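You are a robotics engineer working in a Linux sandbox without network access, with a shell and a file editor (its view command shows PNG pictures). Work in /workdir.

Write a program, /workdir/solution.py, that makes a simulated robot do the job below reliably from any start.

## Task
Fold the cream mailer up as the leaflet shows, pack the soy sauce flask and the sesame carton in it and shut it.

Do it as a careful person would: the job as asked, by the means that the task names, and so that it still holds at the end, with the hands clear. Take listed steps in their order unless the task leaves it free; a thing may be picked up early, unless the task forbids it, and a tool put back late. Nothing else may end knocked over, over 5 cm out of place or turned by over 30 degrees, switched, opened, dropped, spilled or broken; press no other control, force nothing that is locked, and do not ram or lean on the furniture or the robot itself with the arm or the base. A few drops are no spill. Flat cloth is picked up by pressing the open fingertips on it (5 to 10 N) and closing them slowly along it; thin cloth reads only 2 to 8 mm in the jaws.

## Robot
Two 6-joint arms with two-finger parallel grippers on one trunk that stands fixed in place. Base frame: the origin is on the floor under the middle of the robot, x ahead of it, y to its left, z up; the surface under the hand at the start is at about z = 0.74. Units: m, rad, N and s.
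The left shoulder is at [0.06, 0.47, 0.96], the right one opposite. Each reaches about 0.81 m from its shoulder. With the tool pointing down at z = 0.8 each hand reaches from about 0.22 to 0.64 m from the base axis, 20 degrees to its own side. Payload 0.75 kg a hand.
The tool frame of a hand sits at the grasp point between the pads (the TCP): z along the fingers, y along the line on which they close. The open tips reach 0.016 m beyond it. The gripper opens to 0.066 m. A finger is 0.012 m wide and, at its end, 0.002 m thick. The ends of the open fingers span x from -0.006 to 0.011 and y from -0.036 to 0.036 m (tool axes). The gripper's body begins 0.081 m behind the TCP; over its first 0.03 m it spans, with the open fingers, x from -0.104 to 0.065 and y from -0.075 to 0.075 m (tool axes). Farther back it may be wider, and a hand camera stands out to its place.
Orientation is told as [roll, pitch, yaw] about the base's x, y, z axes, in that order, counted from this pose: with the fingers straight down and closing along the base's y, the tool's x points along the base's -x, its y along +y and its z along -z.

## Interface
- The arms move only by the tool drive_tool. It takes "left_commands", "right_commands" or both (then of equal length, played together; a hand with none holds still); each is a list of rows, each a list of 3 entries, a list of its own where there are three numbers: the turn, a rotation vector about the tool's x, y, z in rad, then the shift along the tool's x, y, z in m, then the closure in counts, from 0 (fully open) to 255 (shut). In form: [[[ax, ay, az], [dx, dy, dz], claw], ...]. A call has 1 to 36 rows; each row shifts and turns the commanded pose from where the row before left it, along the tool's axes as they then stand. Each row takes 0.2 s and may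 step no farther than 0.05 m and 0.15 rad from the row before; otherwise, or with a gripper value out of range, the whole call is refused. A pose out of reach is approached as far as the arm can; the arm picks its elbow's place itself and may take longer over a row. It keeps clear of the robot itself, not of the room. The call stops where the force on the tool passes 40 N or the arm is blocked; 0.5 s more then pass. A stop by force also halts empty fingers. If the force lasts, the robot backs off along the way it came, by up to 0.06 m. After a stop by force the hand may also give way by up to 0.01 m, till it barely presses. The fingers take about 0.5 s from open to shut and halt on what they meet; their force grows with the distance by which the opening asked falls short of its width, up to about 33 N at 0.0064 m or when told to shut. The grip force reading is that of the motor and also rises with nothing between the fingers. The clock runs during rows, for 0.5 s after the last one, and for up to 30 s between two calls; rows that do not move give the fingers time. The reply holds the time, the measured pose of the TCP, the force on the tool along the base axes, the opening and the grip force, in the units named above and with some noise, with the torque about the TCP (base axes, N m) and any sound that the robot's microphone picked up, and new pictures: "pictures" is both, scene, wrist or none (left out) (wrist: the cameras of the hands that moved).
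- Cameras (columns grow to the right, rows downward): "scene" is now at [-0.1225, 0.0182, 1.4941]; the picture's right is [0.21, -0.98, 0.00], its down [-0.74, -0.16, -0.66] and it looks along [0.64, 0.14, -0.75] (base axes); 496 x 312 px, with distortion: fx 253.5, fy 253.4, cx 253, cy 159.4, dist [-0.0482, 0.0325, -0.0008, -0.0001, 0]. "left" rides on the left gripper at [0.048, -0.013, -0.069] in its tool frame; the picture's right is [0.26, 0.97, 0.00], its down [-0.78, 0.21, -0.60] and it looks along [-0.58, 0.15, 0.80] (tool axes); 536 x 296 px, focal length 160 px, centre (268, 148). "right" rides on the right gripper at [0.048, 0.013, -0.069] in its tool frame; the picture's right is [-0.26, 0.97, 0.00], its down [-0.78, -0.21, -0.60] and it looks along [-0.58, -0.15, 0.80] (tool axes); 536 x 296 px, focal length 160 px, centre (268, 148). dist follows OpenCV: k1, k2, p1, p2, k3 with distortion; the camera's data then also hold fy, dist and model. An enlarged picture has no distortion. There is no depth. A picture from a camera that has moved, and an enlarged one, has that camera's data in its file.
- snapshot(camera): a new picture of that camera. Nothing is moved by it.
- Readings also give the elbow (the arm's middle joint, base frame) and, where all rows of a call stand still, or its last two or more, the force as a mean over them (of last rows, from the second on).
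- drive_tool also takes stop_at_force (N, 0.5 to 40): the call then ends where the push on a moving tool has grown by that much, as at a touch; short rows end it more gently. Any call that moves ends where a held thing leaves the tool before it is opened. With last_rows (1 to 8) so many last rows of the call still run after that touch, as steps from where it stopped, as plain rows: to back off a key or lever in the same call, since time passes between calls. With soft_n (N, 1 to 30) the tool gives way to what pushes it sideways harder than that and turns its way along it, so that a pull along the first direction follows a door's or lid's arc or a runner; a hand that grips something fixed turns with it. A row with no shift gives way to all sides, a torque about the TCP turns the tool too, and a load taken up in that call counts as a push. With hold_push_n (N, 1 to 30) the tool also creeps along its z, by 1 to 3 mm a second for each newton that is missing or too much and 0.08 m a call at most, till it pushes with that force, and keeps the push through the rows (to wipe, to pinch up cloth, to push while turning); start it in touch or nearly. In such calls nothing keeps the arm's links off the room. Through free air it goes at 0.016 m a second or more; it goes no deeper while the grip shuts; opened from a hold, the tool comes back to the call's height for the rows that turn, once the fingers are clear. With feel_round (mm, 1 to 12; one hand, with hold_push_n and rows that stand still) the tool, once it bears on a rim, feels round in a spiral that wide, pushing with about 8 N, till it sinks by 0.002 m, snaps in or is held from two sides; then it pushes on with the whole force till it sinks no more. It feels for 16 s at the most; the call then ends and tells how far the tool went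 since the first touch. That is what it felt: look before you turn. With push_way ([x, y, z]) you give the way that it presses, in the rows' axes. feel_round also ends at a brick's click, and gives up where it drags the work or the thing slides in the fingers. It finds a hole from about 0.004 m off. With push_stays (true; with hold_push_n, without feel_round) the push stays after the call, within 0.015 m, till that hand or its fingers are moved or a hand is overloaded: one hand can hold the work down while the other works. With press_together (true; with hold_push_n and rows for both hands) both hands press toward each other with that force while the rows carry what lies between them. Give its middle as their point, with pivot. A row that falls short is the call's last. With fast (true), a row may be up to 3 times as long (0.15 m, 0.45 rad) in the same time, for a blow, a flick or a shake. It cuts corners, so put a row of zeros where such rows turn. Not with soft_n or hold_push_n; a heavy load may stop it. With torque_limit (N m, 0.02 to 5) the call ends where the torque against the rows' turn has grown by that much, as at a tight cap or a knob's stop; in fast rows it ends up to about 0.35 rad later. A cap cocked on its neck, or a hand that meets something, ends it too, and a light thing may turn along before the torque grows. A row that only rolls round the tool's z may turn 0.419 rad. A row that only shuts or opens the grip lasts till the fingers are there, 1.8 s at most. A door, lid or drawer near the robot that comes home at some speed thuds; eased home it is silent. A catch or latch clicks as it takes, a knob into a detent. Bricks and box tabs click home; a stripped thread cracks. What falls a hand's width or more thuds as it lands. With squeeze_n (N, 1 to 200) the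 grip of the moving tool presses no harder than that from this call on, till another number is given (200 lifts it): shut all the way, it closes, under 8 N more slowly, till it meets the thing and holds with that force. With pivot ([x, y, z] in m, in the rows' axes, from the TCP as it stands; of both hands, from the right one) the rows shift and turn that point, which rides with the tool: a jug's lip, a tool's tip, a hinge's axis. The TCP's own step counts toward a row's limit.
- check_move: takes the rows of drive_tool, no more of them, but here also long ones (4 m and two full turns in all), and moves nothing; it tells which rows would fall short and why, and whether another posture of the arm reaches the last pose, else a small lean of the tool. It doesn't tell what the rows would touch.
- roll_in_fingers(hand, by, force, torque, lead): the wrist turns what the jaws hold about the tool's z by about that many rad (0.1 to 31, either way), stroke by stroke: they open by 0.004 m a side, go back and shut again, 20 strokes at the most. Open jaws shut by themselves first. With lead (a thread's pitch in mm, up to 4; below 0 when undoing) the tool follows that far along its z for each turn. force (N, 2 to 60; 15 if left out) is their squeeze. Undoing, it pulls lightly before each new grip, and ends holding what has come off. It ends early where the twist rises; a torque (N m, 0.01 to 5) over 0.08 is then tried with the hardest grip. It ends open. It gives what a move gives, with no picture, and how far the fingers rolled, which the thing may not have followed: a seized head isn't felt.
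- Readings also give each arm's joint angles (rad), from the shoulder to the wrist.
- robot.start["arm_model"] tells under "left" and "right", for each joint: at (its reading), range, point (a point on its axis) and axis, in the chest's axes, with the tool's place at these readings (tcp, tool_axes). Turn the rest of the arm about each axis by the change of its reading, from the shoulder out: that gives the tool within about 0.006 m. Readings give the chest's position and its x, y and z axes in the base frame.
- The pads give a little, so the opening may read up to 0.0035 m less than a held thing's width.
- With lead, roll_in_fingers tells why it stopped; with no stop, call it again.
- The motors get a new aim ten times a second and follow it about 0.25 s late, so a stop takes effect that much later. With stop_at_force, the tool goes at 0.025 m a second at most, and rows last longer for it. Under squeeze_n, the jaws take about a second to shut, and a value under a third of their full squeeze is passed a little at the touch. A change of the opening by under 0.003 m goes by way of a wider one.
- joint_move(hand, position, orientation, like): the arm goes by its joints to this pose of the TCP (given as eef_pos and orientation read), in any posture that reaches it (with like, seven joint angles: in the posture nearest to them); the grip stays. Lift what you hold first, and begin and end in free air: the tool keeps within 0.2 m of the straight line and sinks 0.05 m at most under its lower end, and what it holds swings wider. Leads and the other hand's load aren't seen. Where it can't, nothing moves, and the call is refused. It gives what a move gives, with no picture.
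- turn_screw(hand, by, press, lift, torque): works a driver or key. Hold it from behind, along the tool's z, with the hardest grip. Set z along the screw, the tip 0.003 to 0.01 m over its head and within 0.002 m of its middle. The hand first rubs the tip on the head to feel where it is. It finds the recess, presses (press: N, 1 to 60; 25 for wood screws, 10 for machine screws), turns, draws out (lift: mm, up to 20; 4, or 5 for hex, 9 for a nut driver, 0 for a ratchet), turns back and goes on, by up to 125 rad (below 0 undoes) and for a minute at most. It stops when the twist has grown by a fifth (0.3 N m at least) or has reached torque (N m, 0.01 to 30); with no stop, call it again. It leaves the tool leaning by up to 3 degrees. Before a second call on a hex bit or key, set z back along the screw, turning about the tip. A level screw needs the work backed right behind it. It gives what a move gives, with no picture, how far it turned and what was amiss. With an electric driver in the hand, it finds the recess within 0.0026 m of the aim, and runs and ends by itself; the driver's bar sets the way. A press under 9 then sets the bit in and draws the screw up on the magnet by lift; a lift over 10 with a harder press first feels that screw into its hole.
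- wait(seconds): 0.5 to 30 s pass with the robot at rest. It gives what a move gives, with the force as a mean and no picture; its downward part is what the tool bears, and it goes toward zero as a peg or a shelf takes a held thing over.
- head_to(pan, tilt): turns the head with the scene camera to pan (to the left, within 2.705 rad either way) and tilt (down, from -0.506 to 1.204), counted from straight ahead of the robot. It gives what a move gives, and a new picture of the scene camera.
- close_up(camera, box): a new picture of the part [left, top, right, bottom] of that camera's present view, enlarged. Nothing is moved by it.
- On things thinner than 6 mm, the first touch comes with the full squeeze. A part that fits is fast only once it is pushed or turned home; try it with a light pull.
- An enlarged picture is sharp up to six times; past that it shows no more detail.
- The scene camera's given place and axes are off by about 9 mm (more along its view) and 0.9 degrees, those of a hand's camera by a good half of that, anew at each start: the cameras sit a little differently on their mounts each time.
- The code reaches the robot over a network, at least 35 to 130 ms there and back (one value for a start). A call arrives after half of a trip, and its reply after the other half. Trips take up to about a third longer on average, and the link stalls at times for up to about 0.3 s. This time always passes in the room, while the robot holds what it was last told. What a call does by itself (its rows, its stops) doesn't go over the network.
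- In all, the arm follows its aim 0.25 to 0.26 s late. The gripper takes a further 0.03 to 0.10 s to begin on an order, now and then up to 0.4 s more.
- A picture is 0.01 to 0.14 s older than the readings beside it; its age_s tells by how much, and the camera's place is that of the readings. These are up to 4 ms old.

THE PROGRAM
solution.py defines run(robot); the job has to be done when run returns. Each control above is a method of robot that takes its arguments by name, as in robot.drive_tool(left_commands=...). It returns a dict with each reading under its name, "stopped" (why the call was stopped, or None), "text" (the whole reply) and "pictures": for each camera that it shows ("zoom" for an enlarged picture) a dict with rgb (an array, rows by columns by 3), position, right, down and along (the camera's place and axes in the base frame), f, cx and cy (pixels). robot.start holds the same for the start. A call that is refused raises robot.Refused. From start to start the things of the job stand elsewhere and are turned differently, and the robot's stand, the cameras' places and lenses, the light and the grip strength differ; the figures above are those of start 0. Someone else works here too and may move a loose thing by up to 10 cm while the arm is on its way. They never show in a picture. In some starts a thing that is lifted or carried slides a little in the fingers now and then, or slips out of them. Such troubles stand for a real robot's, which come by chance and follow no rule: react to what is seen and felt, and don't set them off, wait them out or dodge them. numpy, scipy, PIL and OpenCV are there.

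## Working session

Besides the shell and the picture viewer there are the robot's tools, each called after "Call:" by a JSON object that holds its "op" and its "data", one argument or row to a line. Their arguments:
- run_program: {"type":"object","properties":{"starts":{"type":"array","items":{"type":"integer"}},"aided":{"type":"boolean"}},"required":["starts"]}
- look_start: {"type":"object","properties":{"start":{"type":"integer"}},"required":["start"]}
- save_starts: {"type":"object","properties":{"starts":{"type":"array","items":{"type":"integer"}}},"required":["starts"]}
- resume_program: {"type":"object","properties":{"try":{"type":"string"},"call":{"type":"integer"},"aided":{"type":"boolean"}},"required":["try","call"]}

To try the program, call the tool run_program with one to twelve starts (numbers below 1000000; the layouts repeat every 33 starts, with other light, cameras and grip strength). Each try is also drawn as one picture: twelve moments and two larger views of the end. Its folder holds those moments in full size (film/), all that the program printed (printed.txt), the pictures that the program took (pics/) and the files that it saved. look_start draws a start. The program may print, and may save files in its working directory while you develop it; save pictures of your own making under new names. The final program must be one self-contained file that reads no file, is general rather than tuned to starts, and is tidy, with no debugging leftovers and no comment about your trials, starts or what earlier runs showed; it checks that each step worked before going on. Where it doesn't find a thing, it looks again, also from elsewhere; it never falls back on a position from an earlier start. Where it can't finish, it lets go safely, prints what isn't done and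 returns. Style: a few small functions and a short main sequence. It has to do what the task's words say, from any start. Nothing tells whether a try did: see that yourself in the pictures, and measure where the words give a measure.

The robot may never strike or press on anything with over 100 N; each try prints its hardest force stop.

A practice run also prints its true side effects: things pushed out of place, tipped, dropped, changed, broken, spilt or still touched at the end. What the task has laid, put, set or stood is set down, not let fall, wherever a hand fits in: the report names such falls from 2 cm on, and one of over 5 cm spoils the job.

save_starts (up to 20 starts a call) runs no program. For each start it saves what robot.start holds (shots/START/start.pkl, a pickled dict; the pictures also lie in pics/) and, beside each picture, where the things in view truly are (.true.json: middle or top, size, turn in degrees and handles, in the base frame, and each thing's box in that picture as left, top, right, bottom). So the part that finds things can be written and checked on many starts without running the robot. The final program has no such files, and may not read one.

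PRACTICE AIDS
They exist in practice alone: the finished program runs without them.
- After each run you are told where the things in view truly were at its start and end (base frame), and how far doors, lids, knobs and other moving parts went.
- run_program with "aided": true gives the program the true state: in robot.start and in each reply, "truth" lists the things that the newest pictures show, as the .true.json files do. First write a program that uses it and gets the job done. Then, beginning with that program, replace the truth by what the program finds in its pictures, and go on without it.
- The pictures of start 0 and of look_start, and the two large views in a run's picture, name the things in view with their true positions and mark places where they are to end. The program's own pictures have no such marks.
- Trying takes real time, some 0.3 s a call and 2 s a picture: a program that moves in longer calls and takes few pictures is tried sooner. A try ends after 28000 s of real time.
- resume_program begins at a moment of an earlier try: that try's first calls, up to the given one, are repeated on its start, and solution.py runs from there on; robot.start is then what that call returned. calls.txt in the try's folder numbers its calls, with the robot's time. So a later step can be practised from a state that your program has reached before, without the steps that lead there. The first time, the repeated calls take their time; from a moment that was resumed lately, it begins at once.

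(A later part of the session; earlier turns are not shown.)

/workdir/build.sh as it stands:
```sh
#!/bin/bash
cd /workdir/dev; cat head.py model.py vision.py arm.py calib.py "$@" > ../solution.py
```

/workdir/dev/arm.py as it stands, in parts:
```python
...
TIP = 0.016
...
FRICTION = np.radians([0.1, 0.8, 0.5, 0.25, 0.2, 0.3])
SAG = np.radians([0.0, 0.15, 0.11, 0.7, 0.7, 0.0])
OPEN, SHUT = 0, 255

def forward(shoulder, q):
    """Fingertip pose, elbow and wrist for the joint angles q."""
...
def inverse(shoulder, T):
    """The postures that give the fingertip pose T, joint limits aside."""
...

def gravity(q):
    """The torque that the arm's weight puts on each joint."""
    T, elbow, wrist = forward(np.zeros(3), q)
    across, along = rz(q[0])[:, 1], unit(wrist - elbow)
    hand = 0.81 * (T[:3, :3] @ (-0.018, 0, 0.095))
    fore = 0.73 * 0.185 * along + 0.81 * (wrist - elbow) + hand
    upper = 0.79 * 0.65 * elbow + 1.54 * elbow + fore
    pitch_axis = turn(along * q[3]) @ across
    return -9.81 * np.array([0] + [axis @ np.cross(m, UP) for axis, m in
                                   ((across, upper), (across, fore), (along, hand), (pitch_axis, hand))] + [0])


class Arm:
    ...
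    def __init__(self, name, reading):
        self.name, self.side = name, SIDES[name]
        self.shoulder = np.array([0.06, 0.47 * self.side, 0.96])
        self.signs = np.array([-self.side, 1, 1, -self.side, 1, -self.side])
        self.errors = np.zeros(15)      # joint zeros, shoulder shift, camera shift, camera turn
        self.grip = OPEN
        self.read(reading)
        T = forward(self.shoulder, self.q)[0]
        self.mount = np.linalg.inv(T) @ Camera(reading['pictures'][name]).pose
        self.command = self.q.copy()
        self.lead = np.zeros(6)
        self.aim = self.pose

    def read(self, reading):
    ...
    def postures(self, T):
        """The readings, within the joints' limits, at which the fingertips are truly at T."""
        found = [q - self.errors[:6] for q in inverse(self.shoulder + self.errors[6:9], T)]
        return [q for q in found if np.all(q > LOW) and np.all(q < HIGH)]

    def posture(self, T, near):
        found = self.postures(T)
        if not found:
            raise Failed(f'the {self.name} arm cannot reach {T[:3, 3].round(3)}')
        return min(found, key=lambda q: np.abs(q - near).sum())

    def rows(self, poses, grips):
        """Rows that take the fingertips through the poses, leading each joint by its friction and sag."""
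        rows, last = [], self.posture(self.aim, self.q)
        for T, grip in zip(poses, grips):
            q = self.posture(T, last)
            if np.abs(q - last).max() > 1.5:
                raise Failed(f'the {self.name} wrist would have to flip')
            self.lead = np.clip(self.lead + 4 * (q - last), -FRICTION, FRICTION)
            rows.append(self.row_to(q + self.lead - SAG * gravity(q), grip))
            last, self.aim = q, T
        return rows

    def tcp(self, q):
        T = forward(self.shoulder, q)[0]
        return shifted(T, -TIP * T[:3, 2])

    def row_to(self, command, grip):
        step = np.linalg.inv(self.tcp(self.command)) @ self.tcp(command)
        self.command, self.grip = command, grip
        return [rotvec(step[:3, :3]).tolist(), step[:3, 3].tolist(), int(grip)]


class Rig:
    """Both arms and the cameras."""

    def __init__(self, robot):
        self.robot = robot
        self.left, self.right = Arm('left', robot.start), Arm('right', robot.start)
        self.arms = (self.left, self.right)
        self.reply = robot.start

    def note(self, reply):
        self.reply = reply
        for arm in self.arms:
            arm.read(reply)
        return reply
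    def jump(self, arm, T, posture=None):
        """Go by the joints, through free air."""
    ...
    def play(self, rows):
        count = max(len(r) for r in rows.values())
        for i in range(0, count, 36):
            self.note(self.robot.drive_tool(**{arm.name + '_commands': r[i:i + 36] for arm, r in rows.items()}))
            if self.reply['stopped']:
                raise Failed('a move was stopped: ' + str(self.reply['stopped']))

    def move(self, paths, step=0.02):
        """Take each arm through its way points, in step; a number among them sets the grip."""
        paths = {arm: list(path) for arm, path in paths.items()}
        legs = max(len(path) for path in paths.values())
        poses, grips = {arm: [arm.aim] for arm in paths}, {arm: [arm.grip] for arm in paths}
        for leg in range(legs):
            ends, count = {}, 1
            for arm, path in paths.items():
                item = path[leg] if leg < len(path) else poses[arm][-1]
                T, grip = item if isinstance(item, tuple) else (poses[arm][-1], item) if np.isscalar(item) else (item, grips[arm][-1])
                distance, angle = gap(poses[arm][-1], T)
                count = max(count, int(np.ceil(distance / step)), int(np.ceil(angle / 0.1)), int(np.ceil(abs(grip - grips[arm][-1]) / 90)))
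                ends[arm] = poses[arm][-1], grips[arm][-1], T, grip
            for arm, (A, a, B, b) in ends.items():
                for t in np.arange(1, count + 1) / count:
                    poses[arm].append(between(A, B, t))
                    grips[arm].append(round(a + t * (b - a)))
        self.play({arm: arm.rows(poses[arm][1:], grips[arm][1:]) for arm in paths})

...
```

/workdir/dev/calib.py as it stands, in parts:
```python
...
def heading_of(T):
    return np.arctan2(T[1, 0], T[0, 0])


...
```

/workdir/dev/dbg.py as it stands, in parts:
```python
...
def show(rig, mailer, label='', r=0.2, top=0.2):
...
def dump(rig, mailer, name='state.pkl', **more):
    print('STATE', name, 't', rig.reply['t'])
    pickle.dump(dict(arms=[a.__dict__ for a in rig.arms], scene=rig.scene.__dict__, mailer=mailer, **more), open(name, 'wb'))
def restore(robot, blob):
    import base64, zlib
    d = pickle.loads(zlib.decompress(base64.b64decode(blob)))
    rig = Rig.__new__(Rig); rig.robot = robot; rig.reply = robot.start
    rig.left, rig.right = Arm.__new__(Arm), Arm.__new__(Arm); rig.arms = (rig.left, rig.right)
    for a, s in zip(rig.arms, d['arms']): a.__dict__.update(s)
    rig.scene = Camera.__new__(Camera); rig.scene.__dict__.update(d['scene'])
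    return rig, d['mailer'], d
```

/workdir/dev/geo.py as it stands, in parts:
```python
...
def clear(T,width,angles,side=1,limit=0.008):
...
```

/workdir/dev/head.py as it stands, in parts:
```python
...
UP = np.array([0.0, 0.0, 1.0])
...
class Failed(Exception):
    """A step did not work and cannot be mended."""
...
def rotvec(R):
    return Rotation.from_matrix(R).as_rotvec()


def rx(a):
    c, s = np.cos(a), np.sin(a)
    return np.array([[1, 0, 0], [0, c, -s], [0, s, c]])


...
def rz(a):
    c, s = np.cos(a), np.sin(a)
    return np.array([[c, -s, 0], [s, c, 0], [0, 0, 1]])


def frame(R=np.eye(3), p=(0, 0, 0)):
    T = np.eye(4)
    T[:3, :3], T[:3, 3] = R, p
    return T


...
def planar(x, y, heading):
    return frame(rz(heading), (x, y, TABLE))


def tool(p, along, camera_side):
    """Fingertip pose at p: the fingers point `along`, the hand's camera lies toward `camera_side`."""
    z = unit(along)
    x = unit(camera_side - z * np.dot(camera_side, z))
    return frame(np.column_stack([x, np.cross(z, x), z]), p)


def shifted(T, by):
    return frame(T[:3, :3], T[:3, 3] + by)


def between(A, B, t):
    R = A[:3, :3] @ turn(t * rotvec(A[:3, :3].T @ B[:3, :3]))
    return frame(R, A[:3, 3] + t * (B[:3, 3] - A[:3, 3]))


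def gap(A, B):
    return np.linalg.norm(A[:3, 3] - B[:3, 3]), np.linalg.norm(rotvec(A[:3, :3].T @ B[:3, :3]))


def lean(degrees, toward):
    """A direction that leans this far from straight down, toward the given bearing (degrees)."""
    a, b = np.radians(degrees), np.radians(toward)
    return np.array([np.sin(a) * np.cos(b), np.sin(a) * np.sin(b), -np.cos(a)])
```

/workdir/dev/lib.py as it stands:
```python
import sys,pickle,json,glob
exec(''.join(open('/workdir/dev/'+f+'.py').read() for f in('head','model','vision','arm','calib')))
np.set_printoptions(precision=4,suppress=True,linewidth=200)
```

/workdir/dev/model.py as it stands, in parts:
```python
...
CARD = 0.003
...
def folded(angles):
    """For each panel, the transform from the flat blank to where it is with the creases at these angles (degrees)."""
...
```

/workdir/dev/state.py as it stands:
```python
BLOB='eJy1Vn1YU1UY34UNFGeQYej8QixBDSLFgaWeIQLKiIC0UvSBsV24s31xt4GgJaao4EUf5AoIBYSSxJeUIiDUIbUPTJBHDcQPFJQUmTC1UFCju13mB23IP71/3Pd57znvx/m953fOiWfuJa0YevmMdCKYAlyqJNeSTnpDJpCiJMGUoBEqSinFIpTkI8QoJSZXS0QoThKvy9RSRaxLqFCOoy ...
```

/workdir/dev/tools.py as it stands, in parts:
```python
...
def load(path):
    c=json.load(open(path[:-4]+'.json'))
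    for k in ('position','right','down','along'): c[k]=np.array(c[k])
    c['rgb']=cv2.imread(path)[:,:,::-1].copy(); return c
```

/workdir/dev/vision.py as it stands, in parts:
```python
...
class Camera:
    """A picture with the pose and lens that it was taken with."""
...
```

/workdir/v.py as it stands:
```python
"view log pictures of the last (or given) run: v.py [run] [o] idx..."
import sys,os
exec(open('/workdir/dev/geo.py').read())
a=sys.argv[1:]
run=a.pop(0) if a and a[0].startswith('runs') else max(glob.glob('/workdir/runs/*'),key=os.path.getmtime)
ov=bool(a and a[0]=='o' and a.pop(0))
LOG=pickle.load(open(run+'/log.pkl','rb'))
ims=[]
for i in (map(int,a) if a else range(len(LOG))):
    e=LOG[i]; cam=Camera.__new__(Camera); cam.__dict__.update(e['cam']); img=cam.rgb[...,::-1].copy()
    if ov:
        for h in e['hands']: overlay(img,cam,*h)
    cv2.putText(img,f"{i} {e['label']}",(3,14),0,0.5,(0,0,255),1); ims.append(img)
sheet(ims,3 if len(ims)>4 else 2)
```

Call:
{"op": "resume_program", "data": {
  "try": "runs/006_start1",
  "call": 35,
  "aided": true
}}

```text
start 1: the program ran to its end; ended at 93 s after 26 calls; force stops 0; side effects: none; picture: runs/012_start1/film.png
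truly, at the start (base frame, m): cream mailer middle [0.362, 0.128, 0.741], turned -91.0 degrees; soy sauce flask middle [0.405, -0.341, 0.759], turned 124.0 degrees; cream mailer inside top [0.366, 0.128, 0.743], turned -91.0 degrees; sesame carton middle [0.357, -0.268, 0.758], turned 117.0 degrees; cream mailer front wall middle [0.269, 0.129, 0.741], turned to 0.0 degrees (shut 90.0, open 0.0); cream mailer right outer wall middle [0.36, -0.004, 0.741], turned to -0.0 degrees (shut 90.0, open 0.0); cream mailer back wall middle [0.454, 0.127, 0.741], turned to -0.0 degrees (shut 90.0, open 0.0); cream mailer right front ear middle [0.269, 0.008, 0.741], turned to -0.0 degrees (shut 90.0, open 0.0); cream mailer right wall top middle [0.36, -0.041, 0.741], turned to 0.0 degrees (shut 90.0, open 0.0); cream mailer right back ear middle [0.452, 0.006, 0.741], turned to 0.0 degrees (shut 90.0, open 0.0); cream mailer left outer wall middle [0.363, 0.26, 0.741], turned to -0.0 degrees (shut 90.0, open 0.0); cream mailer left front ear middle [0.272, 0.25, 0.741], turned to -0.0 degrees (shut 90.0, open 0.0); yellow board middle [0.384, -0.304, 0.744], turned 121.0 degrees; cream mailer left back ear middle [0.454, 0.249, 0.741], turned to 0.0 degrees (shut 90.0, open 0.0); cream mailer right inner wall middle [0.36, -0.077, 0.741], turned to 0.0 degrees (shut 90.0, open 0.0); cream mailer left wall top middle [0.363, 0.297, 0.741], turned to 0.0 degrees (shut 90.0, open 0.0)
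truly, at the end (base frame, m): cream mailer middle [0.36, 0.105, 0.741], turned -88.0 degrees; soy sauce flask middle [0.405, -0.341, 0.759], turned 124.0 degrees; cream mailer inside top [0.364, 0.105, 0.743], turned -88.0 degrees; sesame carton middle [0.357, -0.268, 0.758], turned 117.0 degrees; cream mailer left inner wall middle [0.354, 0.31, 0.742], turned to 0.0 degrees (shut 90.0, open 0.0); cream mailer left wall top middle [0.355, 0.274, 0.742], turned to -0.0 degrees (shut 90.0, open 0.0); cream mailer left back ear middle [0.447, 0.229, 0.745], turned to 7.3 degrees (shut 90.0, open 0.0); cream mailer left outer wall middle [0.356, 0.237, 0.742], turned to 0.1 degrees (shut 90.0, open 0.0); cream mailer right inner wall middle [0.365, -0.1, 0.742], turned to -0.0 degrees (shut 90.0, open 0.0); cream mailer right wall top middle [0.364, -0.063, 0.742], turned to -0.0 degrees (shut 90.0, open 0.0); cream mailer left lid wing middle [0.54, 0.223, 0.742], turned to 0.3 degrees (shut 90.0, open 0.0); cream mailer right outer wall middle [0.363, -0.027, 0.742], turned to 0.0 degrees (shut 90.0, open 0.0); cream mailer right back ear middle [0.454, -0.013, 0.742], turned to 0.1 degrees (shut 90.0, open 0.0); cream mailer left front ear middle [0.265, 0.224, 0.742], turned to 0.0 degrees (shut 90.0, open 0.0); yellow board middle [0.384, -0.304, 0.744], turned 121.0 degrees; cream mailer right front ear middle [0.272, -0.019, 0.742], turned to 0.0 degrees (shut 90.0, open 0.0)
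truly, parts that move: cream mailer front wall turns from 90 (shut) to 0 (open) degrees: 0 at the start, 0 to 0 on the way, 0 at the end; cream mailer right outer wall turns from 90 (shut) to 0 (open) degrees: -0 at the start, -0 to -0 on the way, 0 at the end; cream mailer back wall turns from 90 (shut) to 0 (open) degrees: -0 at the start, -0 to -0 on the way, -0 at the end; cream mailer right front ear turns from 90 (shut) to 0 (open) degrees: -0 at the start, -0 to -0 on the way, 0 at the end; cream mailer right wall top turns from 90 (shut) to 0 (open) degrees: 0 at the start, 0 to 0 on the way, -0 at the end; cream mailer right back ear turns from 90 (shut) to 0 (open) degrees: 0 at the start, 0 to 0.1 on the way, 0.1 at the end; cream mailer left outer wall turns from 90 (shut) to 0 (open) degrees: -0 at the start, -0 to 0.1 on the way, 0.1 at the end; cream mailer left front ear turns from 90 (shut) to 0 (open) degrees: -0 at the start, -0 to -0 on the way, 0 at the end
0 lifted |  @[0.363, 0.13, 0.742] 0.0 0 Lbe=6 | L [ 90 144  35] R [ 99 -40   2]
[[-0.866  -0.     -0.5     0.098 ]
 [ 0.5     0.     -0.866   0.122 ]
 [ 0.     -1.      0.      0.0015]
 [ 0.      0.      0.      1.    ]]
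1 under |  @[0.362, 0.118, 0.741] 1.0 0 Lbe=16 | L [108 117  41] R [101 -40   2]
2 pinched |  @[0.36, 0.105, 0.742] 2.0 0 Lbe=7 | L [ 95 115  19] R [102 -41   2]
0.0001
3 to 30 |  @[0.36, 0.105, 0.741] 2.0 0 Lbe=7 | L [ 83 117  33] R [  39 -250  121]
4 to 60 |  @[0.36, 0.105, 0.741] 2.0 0 Lbe=7 | L [ 68 120  40] R [  39 -250  121]
5 to 90 |  @[0.36, 0.105, 0.741] 2.0 0 Lbe=7 | L [ 54 122  39] R [  39 -251  121]
6 to 120 |  @[0.36, 0.105, 0.741] 2.0 0 Lbe=7 | L [ 41 122  38] R [  38 -251  121]
7 to 145 |  @[0.36, 0.105, 0.741] 2.0 0 Lbe=7 | L [ 32 121  34] R [  38 -251  121]
8 to 165 |  @[0.36, 0.105, 0.741] 2.0 0 Lbe=7 | L [ 25 117  29] R [  38 -251  121]
9 back to 80 |  @[0.36, 0.105, 0.741] 2.0 0 Lbe=7 | L [ 61 123  41] R [  38 -251  122]
10 released |  @[0.36, 0.105, 0.741] 2.0 0 Lbe=7 | L [ 56 173  71] R [  38 -251  122]
STATE state.pkl t 93.3
```

```bash
cd /workdir; python3 v.py o 0 1 2 5
```

```text
(no output)
```

View /tmp/a.png

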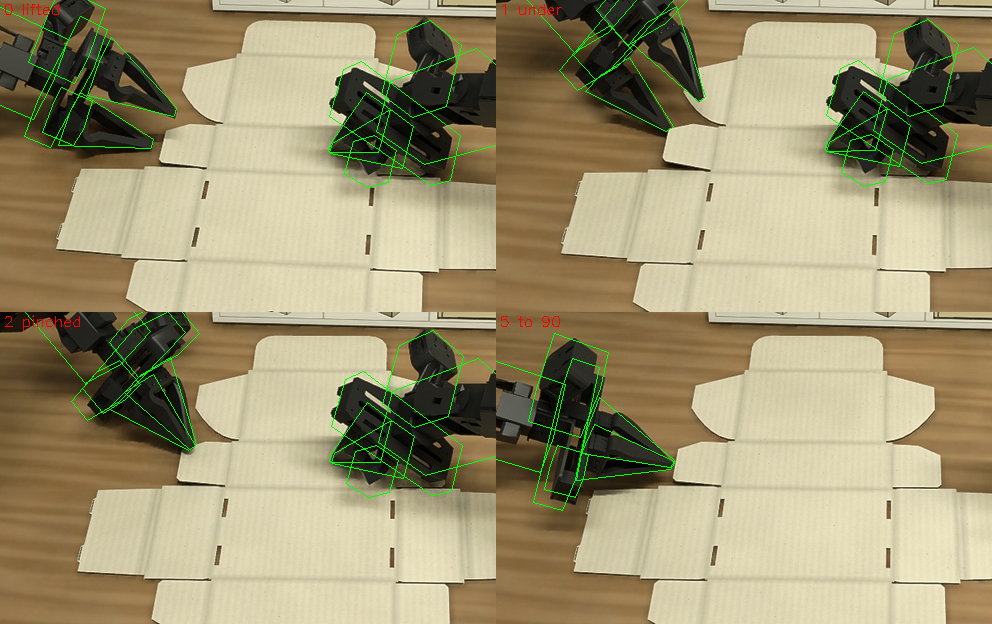

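```bash
cd /workdir; cat > dev/e7.py <<'E'
def jaws(T, width, lower=-1):
    "pose and grip with the given finger's pad staying where it is in the pinch T"
    return T @ frame(p=(0, -lower * (width - CARD) / 2, 0)), round(255 * (1 - width / 0.066))
def run(robot):
    rig, M, d = restore(robot, BLOB)
    L, R = rig.left, rig.right
    # one-handed lift: finger A (-y) presses at Y=0.090, finger B (+y) at the edge
    def straddle(w, tilt, z):
        T = M @ frame(rx(np.radians(tilt)), (0.09, 0.091, z)) @ tool((0, w / 2, 0), -UP, np.array([-1.0, 0, 0]))
        return T, round(255 * (1 - w / 0.066))
    T = straddle(0.066, -2, 0.10)[0]
    rig.jump(L, T, min(L.postures(T), key=lambda q: q[4]) if 0 else None)
    rig.move({L: [straddle(0.066, -2.5, 0.015), straddle(0.066, -2.5, -0.008)]}); show(rig, M, 'down'); print(L.force, L.width)
    rig.move({L: [straddle(0.060, -2.5, -0.008), straddle(0.056, -2.5, -0.008), straddle(0.056, -2.5, -0.008)]}); show(rig, M, 'squeezed'); print(L.force, L.width)
    rig.move({L: [straddle(0.056, a, -0.008) for a in (5, 10, 15, 20)]}); show(rig, M, 'tilted'); print(L.force, L.width)
    rig.move({L: [straddle(0.056, a, -0.008) for a in (25, 30, 35, 40, 45)]}); show(rig, M, 'tilted'); print(L.force, L.width)
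    rig.move({L: [straddle(0.066, 45, -0.008), straddle(0.066, 45, 0.01), straddle(0.066, 20, 0.06)]}); show(rig, M, 'off')
    phi = np.radians(30)
    G = tool((0.098, 0.122, CARD / 2), (-np.sin(phi), -np.cos(phi), 0), np.array([-1.0, 0, 0]))
    P = lambda th, e: M @ folded({'back': th, 'left back ear': e})['left back ear'] @ G
    A = jaws(P(0, 40), 0.066, 1)[0]
    rel = lambda *v: shifted(A, M[:3, :3] @ v)
    rig.move({L: [shifted(L.aim, (0, 0.05, 0.06))]})
    rig.jump(L, rel(0.015, 0.05, 0.09), min(L.postures(rel(0.015, 0.05, 0.09)), key=lambda q: q[4]))
    rig.move({L: [rel(0.015, 0.045, 0), rel(0.015, 0.045, -0.016), rel(0.005, 0.015, -0.016)]})
    show(rig, M, 'under')
    rig.move({L: [rel(0.003, 0.008, -0.008), A]})
    show(rig, M, 'under')
    rig.move({L: [jaws(P(0, 40), w, 1) for w in (0.055, 0.045, 0.035, 0.025, 0.015, 0.008)] + [(P(0, 40), SHUT), SHUT]})
    show(rig, M, 'pinched'); print(L.width)
    sched = lambda th: np.interp(th, (0, 30, 90, 130, 165), (40, 35, 5, -12, -40))
    last = 0
    for top in (30, 90, 120, 145, 165):
        rig.move({L: [P(th, sched(th)) for th in range(last + 5, top + 1, 5)]}); last = top
        show(rig, M, 'to %d' % top)
    rig.move({L: [P(th, sched(th)) for th in range(160, 79, -5)]})
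    show(rig, M, 'back to 80')
    rig.move({L: [OPEN, OPEN, L.aim @ frame(p=(0, 0, -0.06))]})
    show(rig, M, 'released')
    dump(rig, M)
E
./build.sh dbg.py state.py e7.py
```

```text
(no output)
```

Call:
{"op": "resume_program", "data": {
  "try": "runs/006_start1",
  "call": 35,
  "aided": true
}}

```text
start 1: the program ran to its end; ended at 94 s after 33 calls; force stops 0; side effects: none; picture: runs/013_start1/film.png
truly, at the start (base frame, m): cream mailer middle [0.362, 0.128, 0.741], turned -91.0 degrees; soy sauce flask middle [0.405, -0.341, 0.759], turned 124.0 degrees; cream mailer inside top [0.366, 0.128, 0.743], turned -91.0 degrees; sesame carton middle [0.357, -0.268, 0.758], turned 117.0 degrees; cream mailer front wall middle [0.269, 0.129, 0.741], turned to 0.0 degrees (shut 90.0, open 0.0); cream mailer right outer wall middle [0.36, -0.004, 0.741], turned to -0.0 degrees (shut 90.0, open 0.0); cream mailer back wall middle [0.454, 0.127, 0.741], turned to -0.0 degrees (shut 90.0, open 0.0); cream mailer right front ear middle [0.269, 0.008, 0.741], turned to -0.0 degrees (shut 90.0, open 0.0); cream mailer right wall top middle [0.36, -0.041, 0.741], turned to 0.0 degrees (shut 90.0, open 0.0); cream mailer right back ear middle [0.452, 0.006, 0.741], turned to 0.0 degrees (shut 90.0, open 0.0); cream mailer left outer wall middle [0.363, 0.26, 0.741], turned to -0.0 degrees (shut 90.0, open 0.0); cream mailer left front ear middle [0.272, 0.25, 0.741], turned to -0.0 degrees (shut 90.0, open 0.0); yellow board middle [0.384, -0.304, 0.744], turned 121.0 degrees; cream mailer left back ear middle [0.454, 0.249, 0.741], turned to 0.0 degrees (shut 90.0, open 0.0); cream mailer right inner wall middle [0.36, -0.077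, 0.741], turned to 0.0 degrees (shut 90.0, open 0.0); cream mailer left wall top middle [0.363, 0.297, 0.741], turned to 0.0 degrees (shut 90.0, open 0.0)
truly, at the end (base frame, m): cream mailer middle [0.384, 0.104, 0.742], turned -81.0 degrees; soy sauce flask middle [0.405, -0.341, 0.759], turned 124.0 degrees; cream mailer inside top [0.388, 0.105, 0.743], turned -81.0 degrees; sesame carton middle [0.357, -0.268, 0.758], turned 117.0 degrees; cream mailer left back ear middle [0.429, 0.234, 0.773], turned to 3.1 degrees (shut 90.0, open 0.0); cream mailer left inner wall middle [0.353, 0.307, 0.744], turned to 0.8 degrees (shut 90.0, open 0.0); cream mailer left lid wing middle [0.451, 0.227, 0.864], turned to 0.3 degrees (shut 90.0, open 0.0); cream mailer left wall top middle [0.359, 0.271, 0.742], turned to 0.8 degrees (shut 90.0, open 0.0); cream mailer left outer wall middle [0.364, 0.235, 0.742], turned to 0.5 degrees (shut 90.0, open 0.0); cream mailer left front ear middle [0.276, 0.21, 0.742], turned to 1.2 degrees (shut 90.0, open 0.0); cream mailer back wall middle [0.449, 0.114, 0.774], turned to 78.2 degrees (shut 90.0, open 0.0); cream mailer lid middle [0.467, 0.117, 0.863], turned to 0.3 degrees (shut 90.0, open 0.0); cream mailer tuck flap middle [0.485, 0.119, 0.949], turned to -0.0 degrees (shut 90.0, open 0.0); cream mailer front wall middle [0.293, 0.09, 0.742], turned to 0.7 degrees (shut 90.0, open 0.0); cream mailer right lid wing middle [0.484, 0.006, 0.864], turned to 0.3 degrees (shut 90.0, open 0.0); yellow board middle [0.384, -0.304, 0.744], turned 121.0 degrees
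truly, parts that move: cream mailer front wall turns from 90 (shut) to 0 (open) degrees: 0 at the start, 0 to 1.3 on the way, 0.7 at the end; cream mailer right outer wall turns from 90 (shut) to 0 (open) degrees: -0 at the start, -0 to 0.3 on the way, -0 at the end; cream mailer back wall turns from 90 (shut) to 0 (open) degrees: -0 at the start, -0 to 146.3 on the way, 78.2 at the end; cream mailer right front ear turns from 90 (shut) to 0 (open) degrees: -0 at the start, -0 to -0 on the way, -0 at the end; cream mailer right wall top turns from 90 (shut) to 0 (open) degrees: 0 at the start, 0 to 0 on the way, 0 at the end; cream mailer right back ear turns from 90 (shut) to 0 (open) degrees: 0 at the start, -20.9 to 0.4 on the way, -7.7 at the end; cream mailer left outer wall turns from 90 (shut) to 0 (open) degrees: -0 at the start, -0 to 2.8 on the way, 0.5 at the end; cream mailer left front ear turns from 90 (shut) to 0 (open) degrees: -0 at the start, -0 to 1.2 on the way, 1.2 at the end
0 down |  @[0.362, 0.128, 0.742] 0.0 0 | L [ 89 124   2] R [ -78 -573  261]
[-16.    8.5  29.2] 0.066
1 squeezed |  @[0.367, 0.128, 0.742] 0.0 0 | L [ 94 122   2] R [ -78 -573  261]
[-14.5   9.5  25.8] 0.0577
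2 tilted |  @[0.369, 0.127, 0.742] -1.0 0 Lbe=24 | L [ 98 117  13] R [ -78 -573  261]
[-7.   5.  16.3] 0.0568
3 tilted |  @[0.369, 0.127, 0.742] -1.0 0 Lbe=50 | L [ 98 110  24] R [ -78 -573  261]
[-2.2  3.1 13. ] 0.0548
4 off |  @[0.367, 0.128, 0.742] -1.0 0 Lbe=21 | L [ 90 123  68] R [ -78 -573  260]
5 under |  @[0.367, 0.128, 0.742] -1.0 0 Lbe=21 | L [105 115  30] R [ -79 -573  260]
6 under |  @[0.364, 0.12, 0.742] 0.0 0 Lbe=29 | L [96 96 42] R [ -79 -573  260]
7 pinched |  @[0.362, 0.106, 0.742] -1.0 0 Lbe=30 | L [ 95 111  24] R [ -79 -573  260]
0.003
8 to 30 |  @[0.366, 0.107, 0.741] 1.0 0 Lbe=31 back=24 | L [ 83 114  38] R [ -79 -573  260]
9 to 90 |  @[0.362, 0.112, 0.743] -1.0 1 Lbe=6 back=85 front=1 | L [ 57 122  42] R [ -79 -573  260]
10 to 120 |  @[0.359, 0.112, 0.742] 0.0 1 Lbe=-8 back=117 front=1 | L [ 43 122  39] R [ -79 -573  260]
11 to 145 |  @[0.358, 0.112, 0.741] 0.0 0 Lbe=-21 back=140 front=1 Rbe=-7 | L [ 35 120  38] R [ -79 -573  260]
12 to 165 |  @[0.357, 0.112, 0.741] -1.0 0 Lbe=-26 back=146 front=1 Rbe=-21 | L [ 35 119  37] R [ -79 -573  260]
13 back to 80 |  @[0.382, 0.101, 0.769] 7.0 10 Lbe=4 Ltop=4 Louter=3 Linner=4 back=80 Lfe=1 front=1 Rbe=-8 | L [ 61 122  40] R [ -79 -573  260]
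14 released |  @[0.384, 0.104, 0.742] 9.0 0 Lbe=3 Lfe=1 back=78 Rbe=-8 | L [ 56 172  72] R [ -79 -573  260]
STATE state.pkl t 94.0
```

```bash
cd /workdir; python3 v.py 0 3 5 6 7 9 12 13 14
```

```text
(no output)
```

View /tmp/a.png

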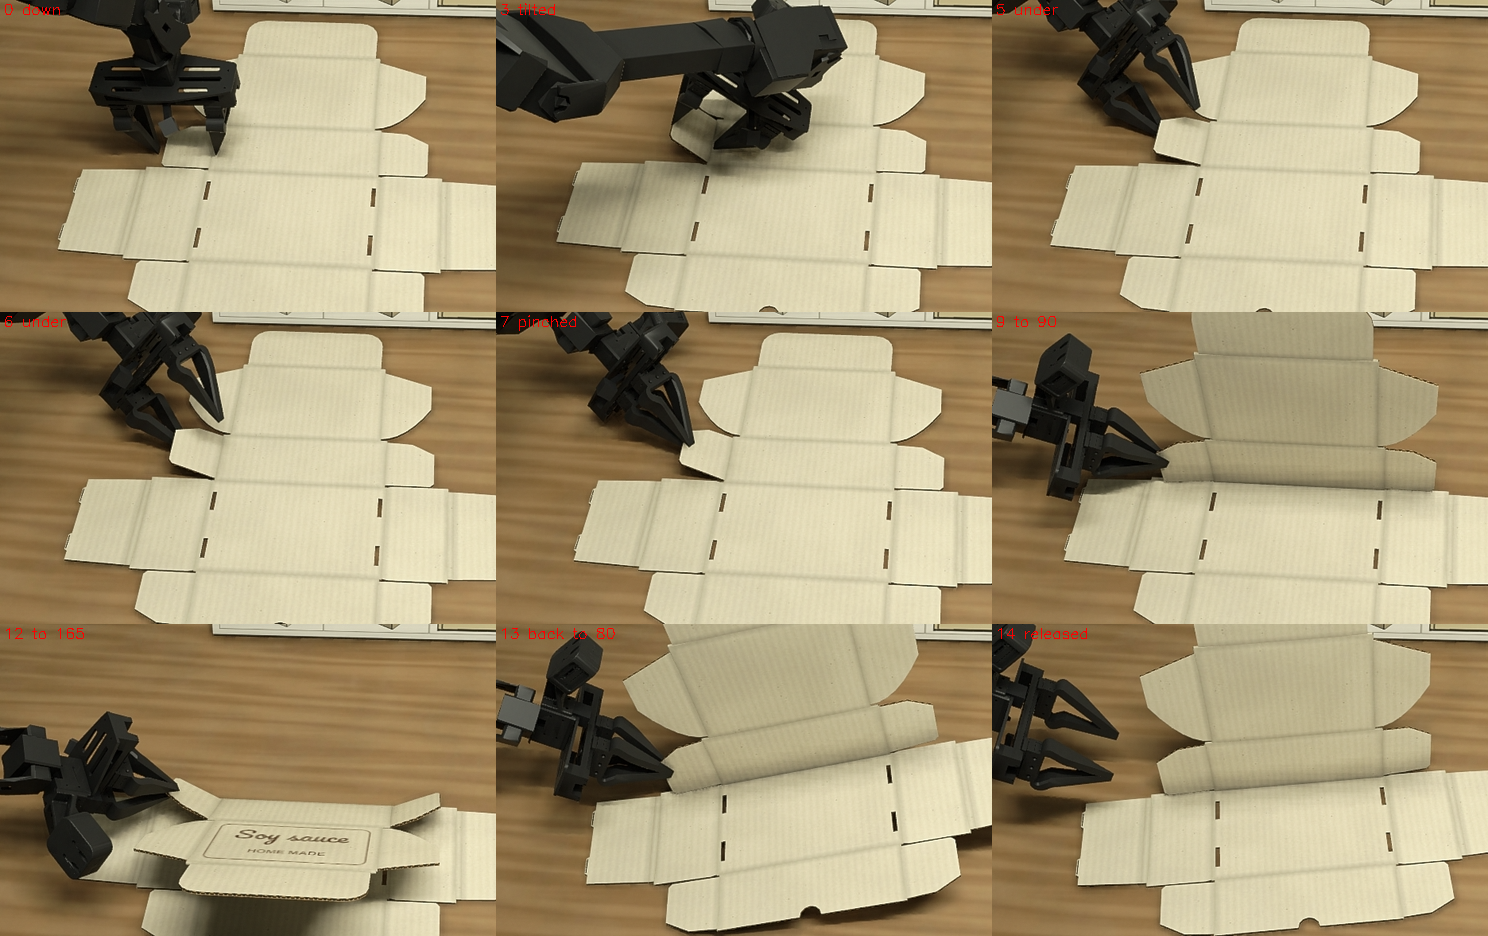

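```bash
cd /workdir
cat > dev/e8.py <<'E'
def run(robot):
    rig, M, d = restore(robot, BLOB)
    L, R = rig.left, rig.right
    hold = lambda z: M @ tool((0.092, -0.05, z), lean(40, 70), np.array([-1.0, 0, 0]))
    lift = lambda y, z, t=55: M @ tool((0.085, y, z), lean(t, -90), np.array([-1.0, 0, 0])) @ frame(p=(0, -0.034, 0))
    rig.jump(R, hold(0.10)); rig.jump(L, lift(0.16, 0.10))
    rig.move({R: [SHUT, hold(0.015), hold(-0.012)], L: [lift(0.16, 0.015), lift(0.16, 0.001)]})
    def arc(a, r, t=55): 
        b = np.radians(a); return lift(0.095 + r * np.cos(b), 0.0015 + r * np.sin(b), t)
    rig.move({L: [lift(0.146, 0.001), arc(5, 0.050), arc(10, 0.049), arc(20, 0.047), arc(30, 0.044), arc(40, 0.04)]}); show(rig, M, 'direct')
    rig.move({L: [arc(20, 0.07), arc(0, 0.07), arc(0, 0.04)]})
    def go(top): rig.move({L: [arc(a, 0.04) for a in range(15, top + 1, 15)]}); show(rig, M, 'to %d' % top)
    def rel(top): rig.move({L: [arc(a, 0.04) for a in range(top - 15, 0, -15)]}); show(rig, M, 'rel')
    for secs in (0, 5, 10, 15, 30, 60, 120):
        go(120)
        while secs > 0: rig.robot.wait(seconds=min(30, secs)); secs -= 30
        rel(120)
    rig.robot.wait(seconds=30); show(rig, M, 'later')
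    rig.robot.wait(seconds=30); show(rig, M, 'later')
E
./build.sh dbg.py state.py e8.py
```

```text
(no output)
```

Call:
{"op": "resume_program", "data": {
  "try": "runs/006_start1",
  "call": 35,
  "aided": true
}}

```text
start 1: the program ran to its end; ended at 400 s after 48 calls; force stops 0; side effects: mailer back is still touched; picture: runs/014_start1/film.png
truly, at the start (base frame, m): cream mailer middle [0.362, 0.128, 0.741], turned -91.0 degrees; soy sauce flask middle [0.405, -0.341, 0.759], turned 124.0 degrees; cream mailer inside top [0.366, 0.128, 0.743], turned -91.0 degrees; sesame carton middle [0.357, -0.268, 0.758], turned 117.0 degrees; cream mailer front wall middle [0.269, 0.129, 0.741], turned to 0.0 degrees (shut 90.0, open 0.0); cream mailer right outer wall middle [0.36, -0.004, 0.741], turned to -0.0 degrees (shut 90.0, open 0.0); cream mailer back wall middle [0.454, 0.127, 0.741], turned to -0.0 degrees (shut 90.0, open 0.0); cream mailer right front ear middle [0.269, 0.008, 0.741], turned to -0.0 degrees (shut 90.0, open 0.0); cream mailer right wall top middle [0.36, -0.041, 0.741], turned to 0.0 degrees (shut 90.0, open 0.0); cream mailer right back ear middle [0.452, 0.006, 0.741], turned to 0.0 degrees (shut 90.0, open 0.0); cream mailer left outer wall middle [0.363, 0.26, 0.741], turned to -0.0 degrees (shut 90.0, open 0.0); cream mailer left front ear middle [0.272, 0.25, 0.741], turned to -0.0 degrees (shut 90.0, open 0.0); yellow board middle [0.384, -0.304, 0.744], turned 121.0 degrees; cream mailer left back ear middle [0.454, 0.249, 0.741], turned to 0.0 degrees (shut 90.0, open 0.0); cream mailer right inner wall middle [0.36, -0.077, 0.741], turned to 0.0 degrees (shut 90.0, open 0.0); cream mailer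 left wall top middle [0.363, 0.297, 0.741], turned to 0.0 degrees (shut 90.0, open 0.0)
truly, at the end (base frame, m): cream mailer middle [0.37, 0.133, 0.742], turned -91.0 degrees; soy sauce flask middle [0.405, -0.341, 0.759], turned 124.0 degrees; cream mailer inside top [0.374, 0.133, 0.743], turned -91.0 degrees; sesame carton middle [0.357, -0.268, 0.758], turned 117.0 degrees; cream mailer left back ear middle [0.463, 0.231, 0.767], turned to 78.0 degrees (shut 90.0, open 0.0); cream mailer back wall middle [0.463, 0.131, 0.741], turned to 0.0 degrees (shut 90.0, open 0.0); cream mailer right back ear middle [0.459, 0.01, 0.742], turned to 0.1 degrees (shut 90.0, open 0.0); cream mailer left outer wall middle [0.373, 0.265, 0.742], turned to 0.0 degrees (shut 90.0, open 0.0); cream mailer left wall top middle [0.373, 0.302, 0.742], turned to -0.0 degrees (shut 90.0, open 0.0); cream mailer right lid wing middle [0.551, 0.017, 0.742], turned to 0.1 degrees (shut 90.0, open 0.0); cream mailer lid middle [0.553, 0.129, 0.741], turned to 0.0 degrees (shut 90.0, open 0.0); cream mailer left lid wing middle [0.556, 0.241, 0.742], turned to 0.1 degrees (shut 90.0, open 0.0); cream mailer right outer wall middle [0.367, 0.001, 0.742], turned to 0.0 degrees (shut 90.0, open 0.0); cream mailer left inner wall middle [0.374, 0.338, 0.742], turned to -0.0 degrees (shut 90.0, open 0.0); cream mailer right wall top middle [0.367, -0.036, 0.742], turned to -0.0 degrees (shut 90.0, open 0.0); cream mailer right inner wall middle [0.366, -0.072, 0.742], turned to -0.0 degrees (shut 90.0, open 0.0)
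truly, parts that move: cream mailer front wall turns from 90 (shut) to 0 (open) degrees: 0 at the start, 0 to 0 on the way, -0 at the end; cream mailer right outer wall turns from 90 (shut) to 0 (open) degrees: -0 at the start, -0 to -0 on the way, 0 at the end; cream mailer back wall turns from 90 (shut) to 0 (open) degrees: -0 at the start, -0 to -0 on the way, 0 at the end; cream mailer right front ear turns from 90 (shut) to 0 (open) degrees: -0 at the start, -0 to -0 on the way, -0 at the end; cream mailer right wall top turns from 90 (shut) to 0 (open) degrees: 0 at the start, 0 to 0 on the way, -0 at the end; cream mailer right back ear turns from 90 (shut) to 0 (open) degrees: 0 at the start, 0 to 0.1 on the way, 0.1 at the end; cream mailer left outer wall turns from 90 (shut) to 0 (open) degrees: -0 at the start, -0 to -0 on the way, 0 at the end; cream mailer left front ear turns from 90 (shut) to 0 (open) degrees: -0 at the start, -0 to -0 on the way, -0 at the end
0 direct |  @[0.369, 0.132, 0.742] -1.0 0 Lbe=28 | L [ 94 127  56] R [ 96 -45   2]
1 to 120 |  @[0.369, 0.132, 0.742] -1.0 0 Lbe=124 | L [87 58 65] R [ 97 -45   2]
2 rel |  @[0.369, 0.132, 0.742] -1.0 0 Lbe=61 | L [ 83 113  40] R [ 97 -45   2]
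3 to 120 |  @[0.369, 0.132, 0.742] -1.0 0 Lbe=123 | L [87 58 66] R [ 97 -44   2]
4 rel |  @[0.369, 0.132, 0.742] -1.0 0 Lbe=72 | L [ 84 113  40] R [ 97 -44   2]
5 to 120 |  @[0.369, 0.132, 0.742] -1.0 0 Lbe=126 | L [88 57 64] R [ 97 -44   2]
6 rel |  @[0.369, 0.132, 0.742] -1.0 0 Lbe=75 | L [ 84 114  40] R [ 97 -44   2]
7 to 120 |  @[0.37, 0.132, 0.742] -1.0 0 Lbe=126 | L [88 57 65] R [ 97 -44   2]
8 rel |  @[0.37, 0.133, 0.742] -1.0 0 Lbe=76 | L [ 84 114  39] R [ 98 -44   2]
9 to 120 |  @[0.37, 0.133, 0.742] -1.0 0 Lbe=127 | L [88 57 64] R [ 97 -44   2]
10 rel |  @[0.37, 0.133, 0.742] -1.0 0 Lbe=77 | L [ 85 114  39] R [ 98 -44   2]
11 to 120 |  @[0.37, 0.133, 0.742] -1.0 0 Lbe=125 | L [87 58 65] R [ 98 -44   2]
12 rel |  @[0.37, 0.133, 0.742] -1.0 0 Lbe=77 | L [ 84 114  40] R [ 98 -44   2]
13 to 120 |  @[0.37, 0.133, 0.742] -1.0 0 Lbe=127 | L [88 57 63] R [ 98 -44   2]
14 rel |  @[0.37, 0.133, 0.742] -1.0 0 Lbe=78 | L [ 84 113  40] R [ 98 -43   2]
15 later |  @[0.37, 0.133, 0.742] -1.0 0 Lbe=78 | L [ 84 113  40] R [ 98 -43   2]
16 later |  @[0.37, 0.133, 0.742] -1.0 0 Lbe=78 | L [ 84 113  40] R [ 98 -43   2]
```

```bash
cd /workdir
python3 - <<'E'
import re
s=open('/workdir/dev/arm.py').read()
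s=s.replace("OPEN, SHUT = 0, 255","OPEN, SHUT = 0.066, 0.0")
s=s.replace('''def gravity(q):
    """The torque that the arm's weight puts on each joint."""''','''def gravity(q, press=0.0):
    """The torque on each joint from the arm's weight, and from pressing down with the fingertips."""''')
s=s.replace("""    hand = 0.81 * (T[:3, :3] @ (-0.018, 0, 0.095))
    fore = 0.73 * 0.185 * along + 0.81 * (wrist - elbow) + hand
    upper = 0.79 * 0.65 * elbow + 1.54 * elbow + fore""","""    load = -press / 9.81
    hand = 0.81 * (T[:3, :3] @ (-0.018, 0, 0.095)) + load * (T[:3, 3] - wrist)
    fore = 0.73 * 0.185 * along + (0.81 + load) * (wrist - elbow) + hand
    upper = (0.79 * 0.65 + 1.54 + load) * elbow + fore""")
s=s.replace("        self.grip = OPEN\n","        self.opening, self.press = OPEN, 0.0\n")
a=s.index("    def rows(self, poses, grips):"); b=s.index("class Rig:")
s=s[:a]+'''    def tcp(self, q):
        T = forward(self.shoulder, q)[0]
        return shifted(T, -TIP * T[:3, 2])

    def row(self, T, opening, press):
        """The row that takes the fingertips on to T, leading each joint by its friction and its load."""
        last = self.posture(self.aim, self.command)
        q = self.posture(T, last)
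        if np.abs(q - last).max() > 1.5:
            raise Failed(f'the {self.name} wrist would have to flip')
        self.lead = np.clip(self.lead + 4 * (q - last), -FRICTION, FRICTION)
        command = q + self.lead - SAG * gravity(q, press)
        step = np.linalg.inv(self.tcp(self.command)) @ self.tcp(command)
        self.command, self.aim, self.opening, self.press = command, T, opening, press
        return [rotvec(step[:3, :3]).tolist(), step[:3, 3].tolist(), round(255 * (1 - opening / OPEN))]


def at(pose=None, opening=None, press=None):
    """A way point; what is left out stays as it is."""
    return pose, opening, press


'''+s[b:]
a=s.index("    def move(self, paths")
s=s[:a]+'''    def move(self, paths, step=0.025):
        """Take each arm through its way points, in step with the other."""
        rows = {arm: [] for arm in paths}
        for leg in range(max(len(path) for path in paths.values())):
            ends, count = {}, 1
            for arm, path in paths.items():
                point = path[leg] if leg < len(path) else at()
                point = point if isinstance(point, tuple) else at(point)
                now = arm.aim, arm.opening, arm.press
                ends[arm] = now, [old if new is None else new for old, new in zip(now, point)]
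                (A, _, a), (B, _, b) = ends[arm]
                distance, angle = gap(A, B)
                count = max(count, int(np.ceil(max(distance / step, angle / 0.12, abs(b - a) / 8))))
            for arm, ((A, v, a), (B, w, b)) in ends.items():
                rows[arm] += [arm.row(between(A, B, t), v + t * (w - v), a + t * (b - a)) for t in np.arange(1, count + 1) / count]
        self.play(rows)
'''
open('/workdir/dev/arm.py','w').write(s)
s=open('/workdir/dev/dbg.py').read()
s=s.replace("    rig.scene = Camera.__new__","""    for a in rig.arms:
        if not hasattr(a, 'opening'): a.opening, a.press = OPEN, 0.0
    rig.scene = Camera.__new__""")
s+='''
DATA = []
_note = Rig.note
def note(self, reply):
    _note(self, reply)
    for a in self.arms: DATA.append((a.name, a.command.copy(), a.q.copy(), a.force, reply[a.name + '_torque'], a.press, a.lead.copy()))
    pickle.dump(DATA, open('data.pkl', 'wb'))
    return reply
Rig.note = note
PIV = {'cream mailer': (0, 0), 'cream mailer front wall': (-0.059, 0), 'cream mailer back wall': (0.059, 0), 'cream mailer left outer wall': (0, 0.0982), 'cream mailer right outer wall': (0, -0.0982)}
def true_pose(rep):
    th = {t['name']: t for t in rep['truth']}
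    a = np.array([PIV[n] for n in PIV if n in th]); b = np.array([th[n].get('pivot', th[n]['centre'])[:2] for n in PIV if n in th])
    a0, b0 = a - a.mean(0), b - b.mean(0)
    h = np.arctan2((a0[:, 0] * b0[:, 1] - a0[:, 1] * b0[:, 0]).sum(), (a0 * b0).sum())
    if len(a) < 3: h = np.radians(th['cream mailer']['yaw'] + 90)
    return planar(*(b.mean(0) - rz(h)[:2, :2] @ a.mean(0)), h)
def look(rig, M, label=''):
    N = rig.W @ true_pose(show(rig, M, label))
    print('   moved', (1000 * (np.linalg.inv(M) @ N)[:2, 3]).round(1), np.degrees(heading_of(N) - heading_of(M)).round(1))
    return N
'''
open('/workdir/dev/dbg.py','w').write(s)
E
cat > dev/fold.py <<'E'

# ---------------------------------------------------------------- folding

AHEAD = np.array([1.0, 0.0, 0.0])


def straddle(point, opening, tilt, camera_side, front_lean=0):
    """The open hand with its inner fingertip on `point` and the outer one further left, raised by the tilt."""
    return frame(rx(np.radians(tilt)), point) @ tool((0, opening / 2, 0), lean(front_lean, 0), camera_side)


def raise_edge(rig, M, x, edge, span, top, camera_side, front_lean=0):
    """Press beside a crease with one finger, squeeze the panel's left edge with the other and tilt it up."""
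    def hand(opening, tilt, z=CARD):
        return M @ straddle((x, edge - span, z), opening, tilt, camera_side, front_lean)
    tight = span - 0.003
    rig.move({rig.left: [at(hand(OPEN, -2, 0.04), OPEN), hand(OPEN, -2, 0.012), hand(OPEN, -2), at(press=8),
                         at(hand(tight, -2), tight), at(), hand(tight, 10), hand(tight, top)] + [at()] * 8 +
                        [at(hand(OPEN, top), OPEN), at(press=0), hand(OPEN, top, 0.02), hand(OPEN, top / 2, 0.07)]})


def ear_pinch(end, wall, ear=None):
    """The left hand's pose on the left ear of the front or back wall, with the wall raised by this angle."""
    name, sign, slant = f'left {end} ear', 1 if end == 'back' else -1, np.radians(40)
    ear = np.interp(wall, (0, 30, 90, 140), (47, 38, 3, -15)) if ear is None else ear
    grip = tool((sign * 0.096, 0.126, CARD / 2), (-sign * np.sin(slant), -np.cos(slant), 0), sign * AHEAD)
    return folded({end: wall, name: ear})[name] @ grip


def backed(T, distance):
    return shifted(T, -distance * T[:3, 2])
E
cat > /tmp/t.py <<'E'
exec(open('/workdir/dev/geo.py').read()); exec(open('/workdir/dev/fold.py').read())
S=np.array([0.06,0.47,0.96])
for end,base,Ms in (('back',{},[(0.362,0.128,0),(0.274,0.127,-20),(0.471,0.287,26),(0.347,0.24,-25),(0.319,0.1,28),(0.3,0.29,-28),(0.3,0.29,28)]),('front',{'back':88},[(0.44,0.18,-15),(0.44,0.28,-15),(0.44,0.18,0)])):
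    for th in (0,15,30,60,90,110,125,140):
        e=np.interp(th, (0, 30, 90, 140), (47, 38, 3, -15)); a={**base,end: th, f'left {end} ear': e}
        print(end,th,{k:v for k,v in clear(ear_pinch(end,th),0.003,a,limit=0.015).items() if f'{end} ear' not in k})
    for m in Ms:
        M=planar(m[0],m[1],np.radians(m[2]))
        Q=[inverse(S,M@T) for T in [straddle(((1 if end=='back' else -1)*0.09,0.091,0),0.06,t,c*AHEAD) for c in (1,-1) for t in (0,50)]+[ear_pinch(end,th) for th in (0,45,90,140)]]
        print(m,*[np.degrees(q[0][3:]).round().astype(int) if q else None for q in Q])
E
python3 /tmp/t.py
```

```text
back 0 {'rail/table': 14, 'cam/left wing': 12}
back 15 {'cam/left wing': 10}
back 30 {'cam/left wing': 8}
back 60 {'cam/left wing': 3}
back 90 {'cam/left wing': 1}
back 110 {'cam/left wing': 1}
back 125 {'cam/left wing': 3}
back 140 {'rail/left inner': 11, 'cam/left wing': 8}
(0.362, 0.128, 0) [  0  47 151] [ 33 100 129] [  0  47 -29] [ 33 100 -51] [ -41   98 -166] [ -53   60 -111] [-77  50 -37] [-121   49   52]
(0.274, 0.127, -20) [  0  44 163] [ 38  87 129] [  0  44 -17] [ 38  87 -51] [ -34  104 -160] [ -46   67 -106] [-64  58 -37] [-99  52  47]
(0.471, 0.287, 26) [  0  46 149] [ 32  99 127] [  0  46 -31] [ 32  99 -53] [ -41   96 -165] [ -54   58 -110] [-79  50 -35] [-124   50   54]
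(0.347, 0.24, -25) [   0   47 -176] [ 50  72 134] [ 0 47  4] [ 50  72 -46] None [ -34   84 -103] [-47  75 -40] [-68  63  32]
(0.319, 0.1, 28) [  0  35 114] [ 13 102 103] [  0  35 -66] [ 13 102 -77] [ -63   65 -152] [-102   38  -87] [-148   46   -3] [159  62  61]
(0.3, 0.29, -28) [   0   39 -169] [ 55  64 126] [ 0 39 11] [ 55  64 -54] [ -18  115 -144] [-30  82 -95] [-42  75 -33] [-60  65  38]
(0.3, 0.29, 28) [  0  24 145] [ 26  78 107] [  0  24 -35] [ 26  78 -73] [ -38   75 -143] [-61  50 -83] [-85  50  -3] [-123   69   95]
front 0 {'rail/table': 14}
front 15 {}
front 30 {}
front 60 {}
front 90 {}
front 110 {}
front 125 {}
front 140 {'rail/left inner': 11}
(0.44, 0.18, -15) [  0  35 170] [ 41  75 121] [  0  35 -10] [ 41  75 -59] [-128   55  124] [-65  50  24] [-52  68 -37] [-40  90 -99]
(0.44, 0.28, -15) [   0   31 -174] [ 52  64 117] [ 0 31  6] [ 52  64 -63] [-100   55  119] [-52  58  27] [-42  75 -33] [-32  96 -93]
(0.44, 0.18, 0) [  0  32 150] [ 30  84 115] [  0  32 -30] [ 30  84 -65] [-165   66  128] [-90  40  34] [-68  56 -31] [-50  75 -97]
```

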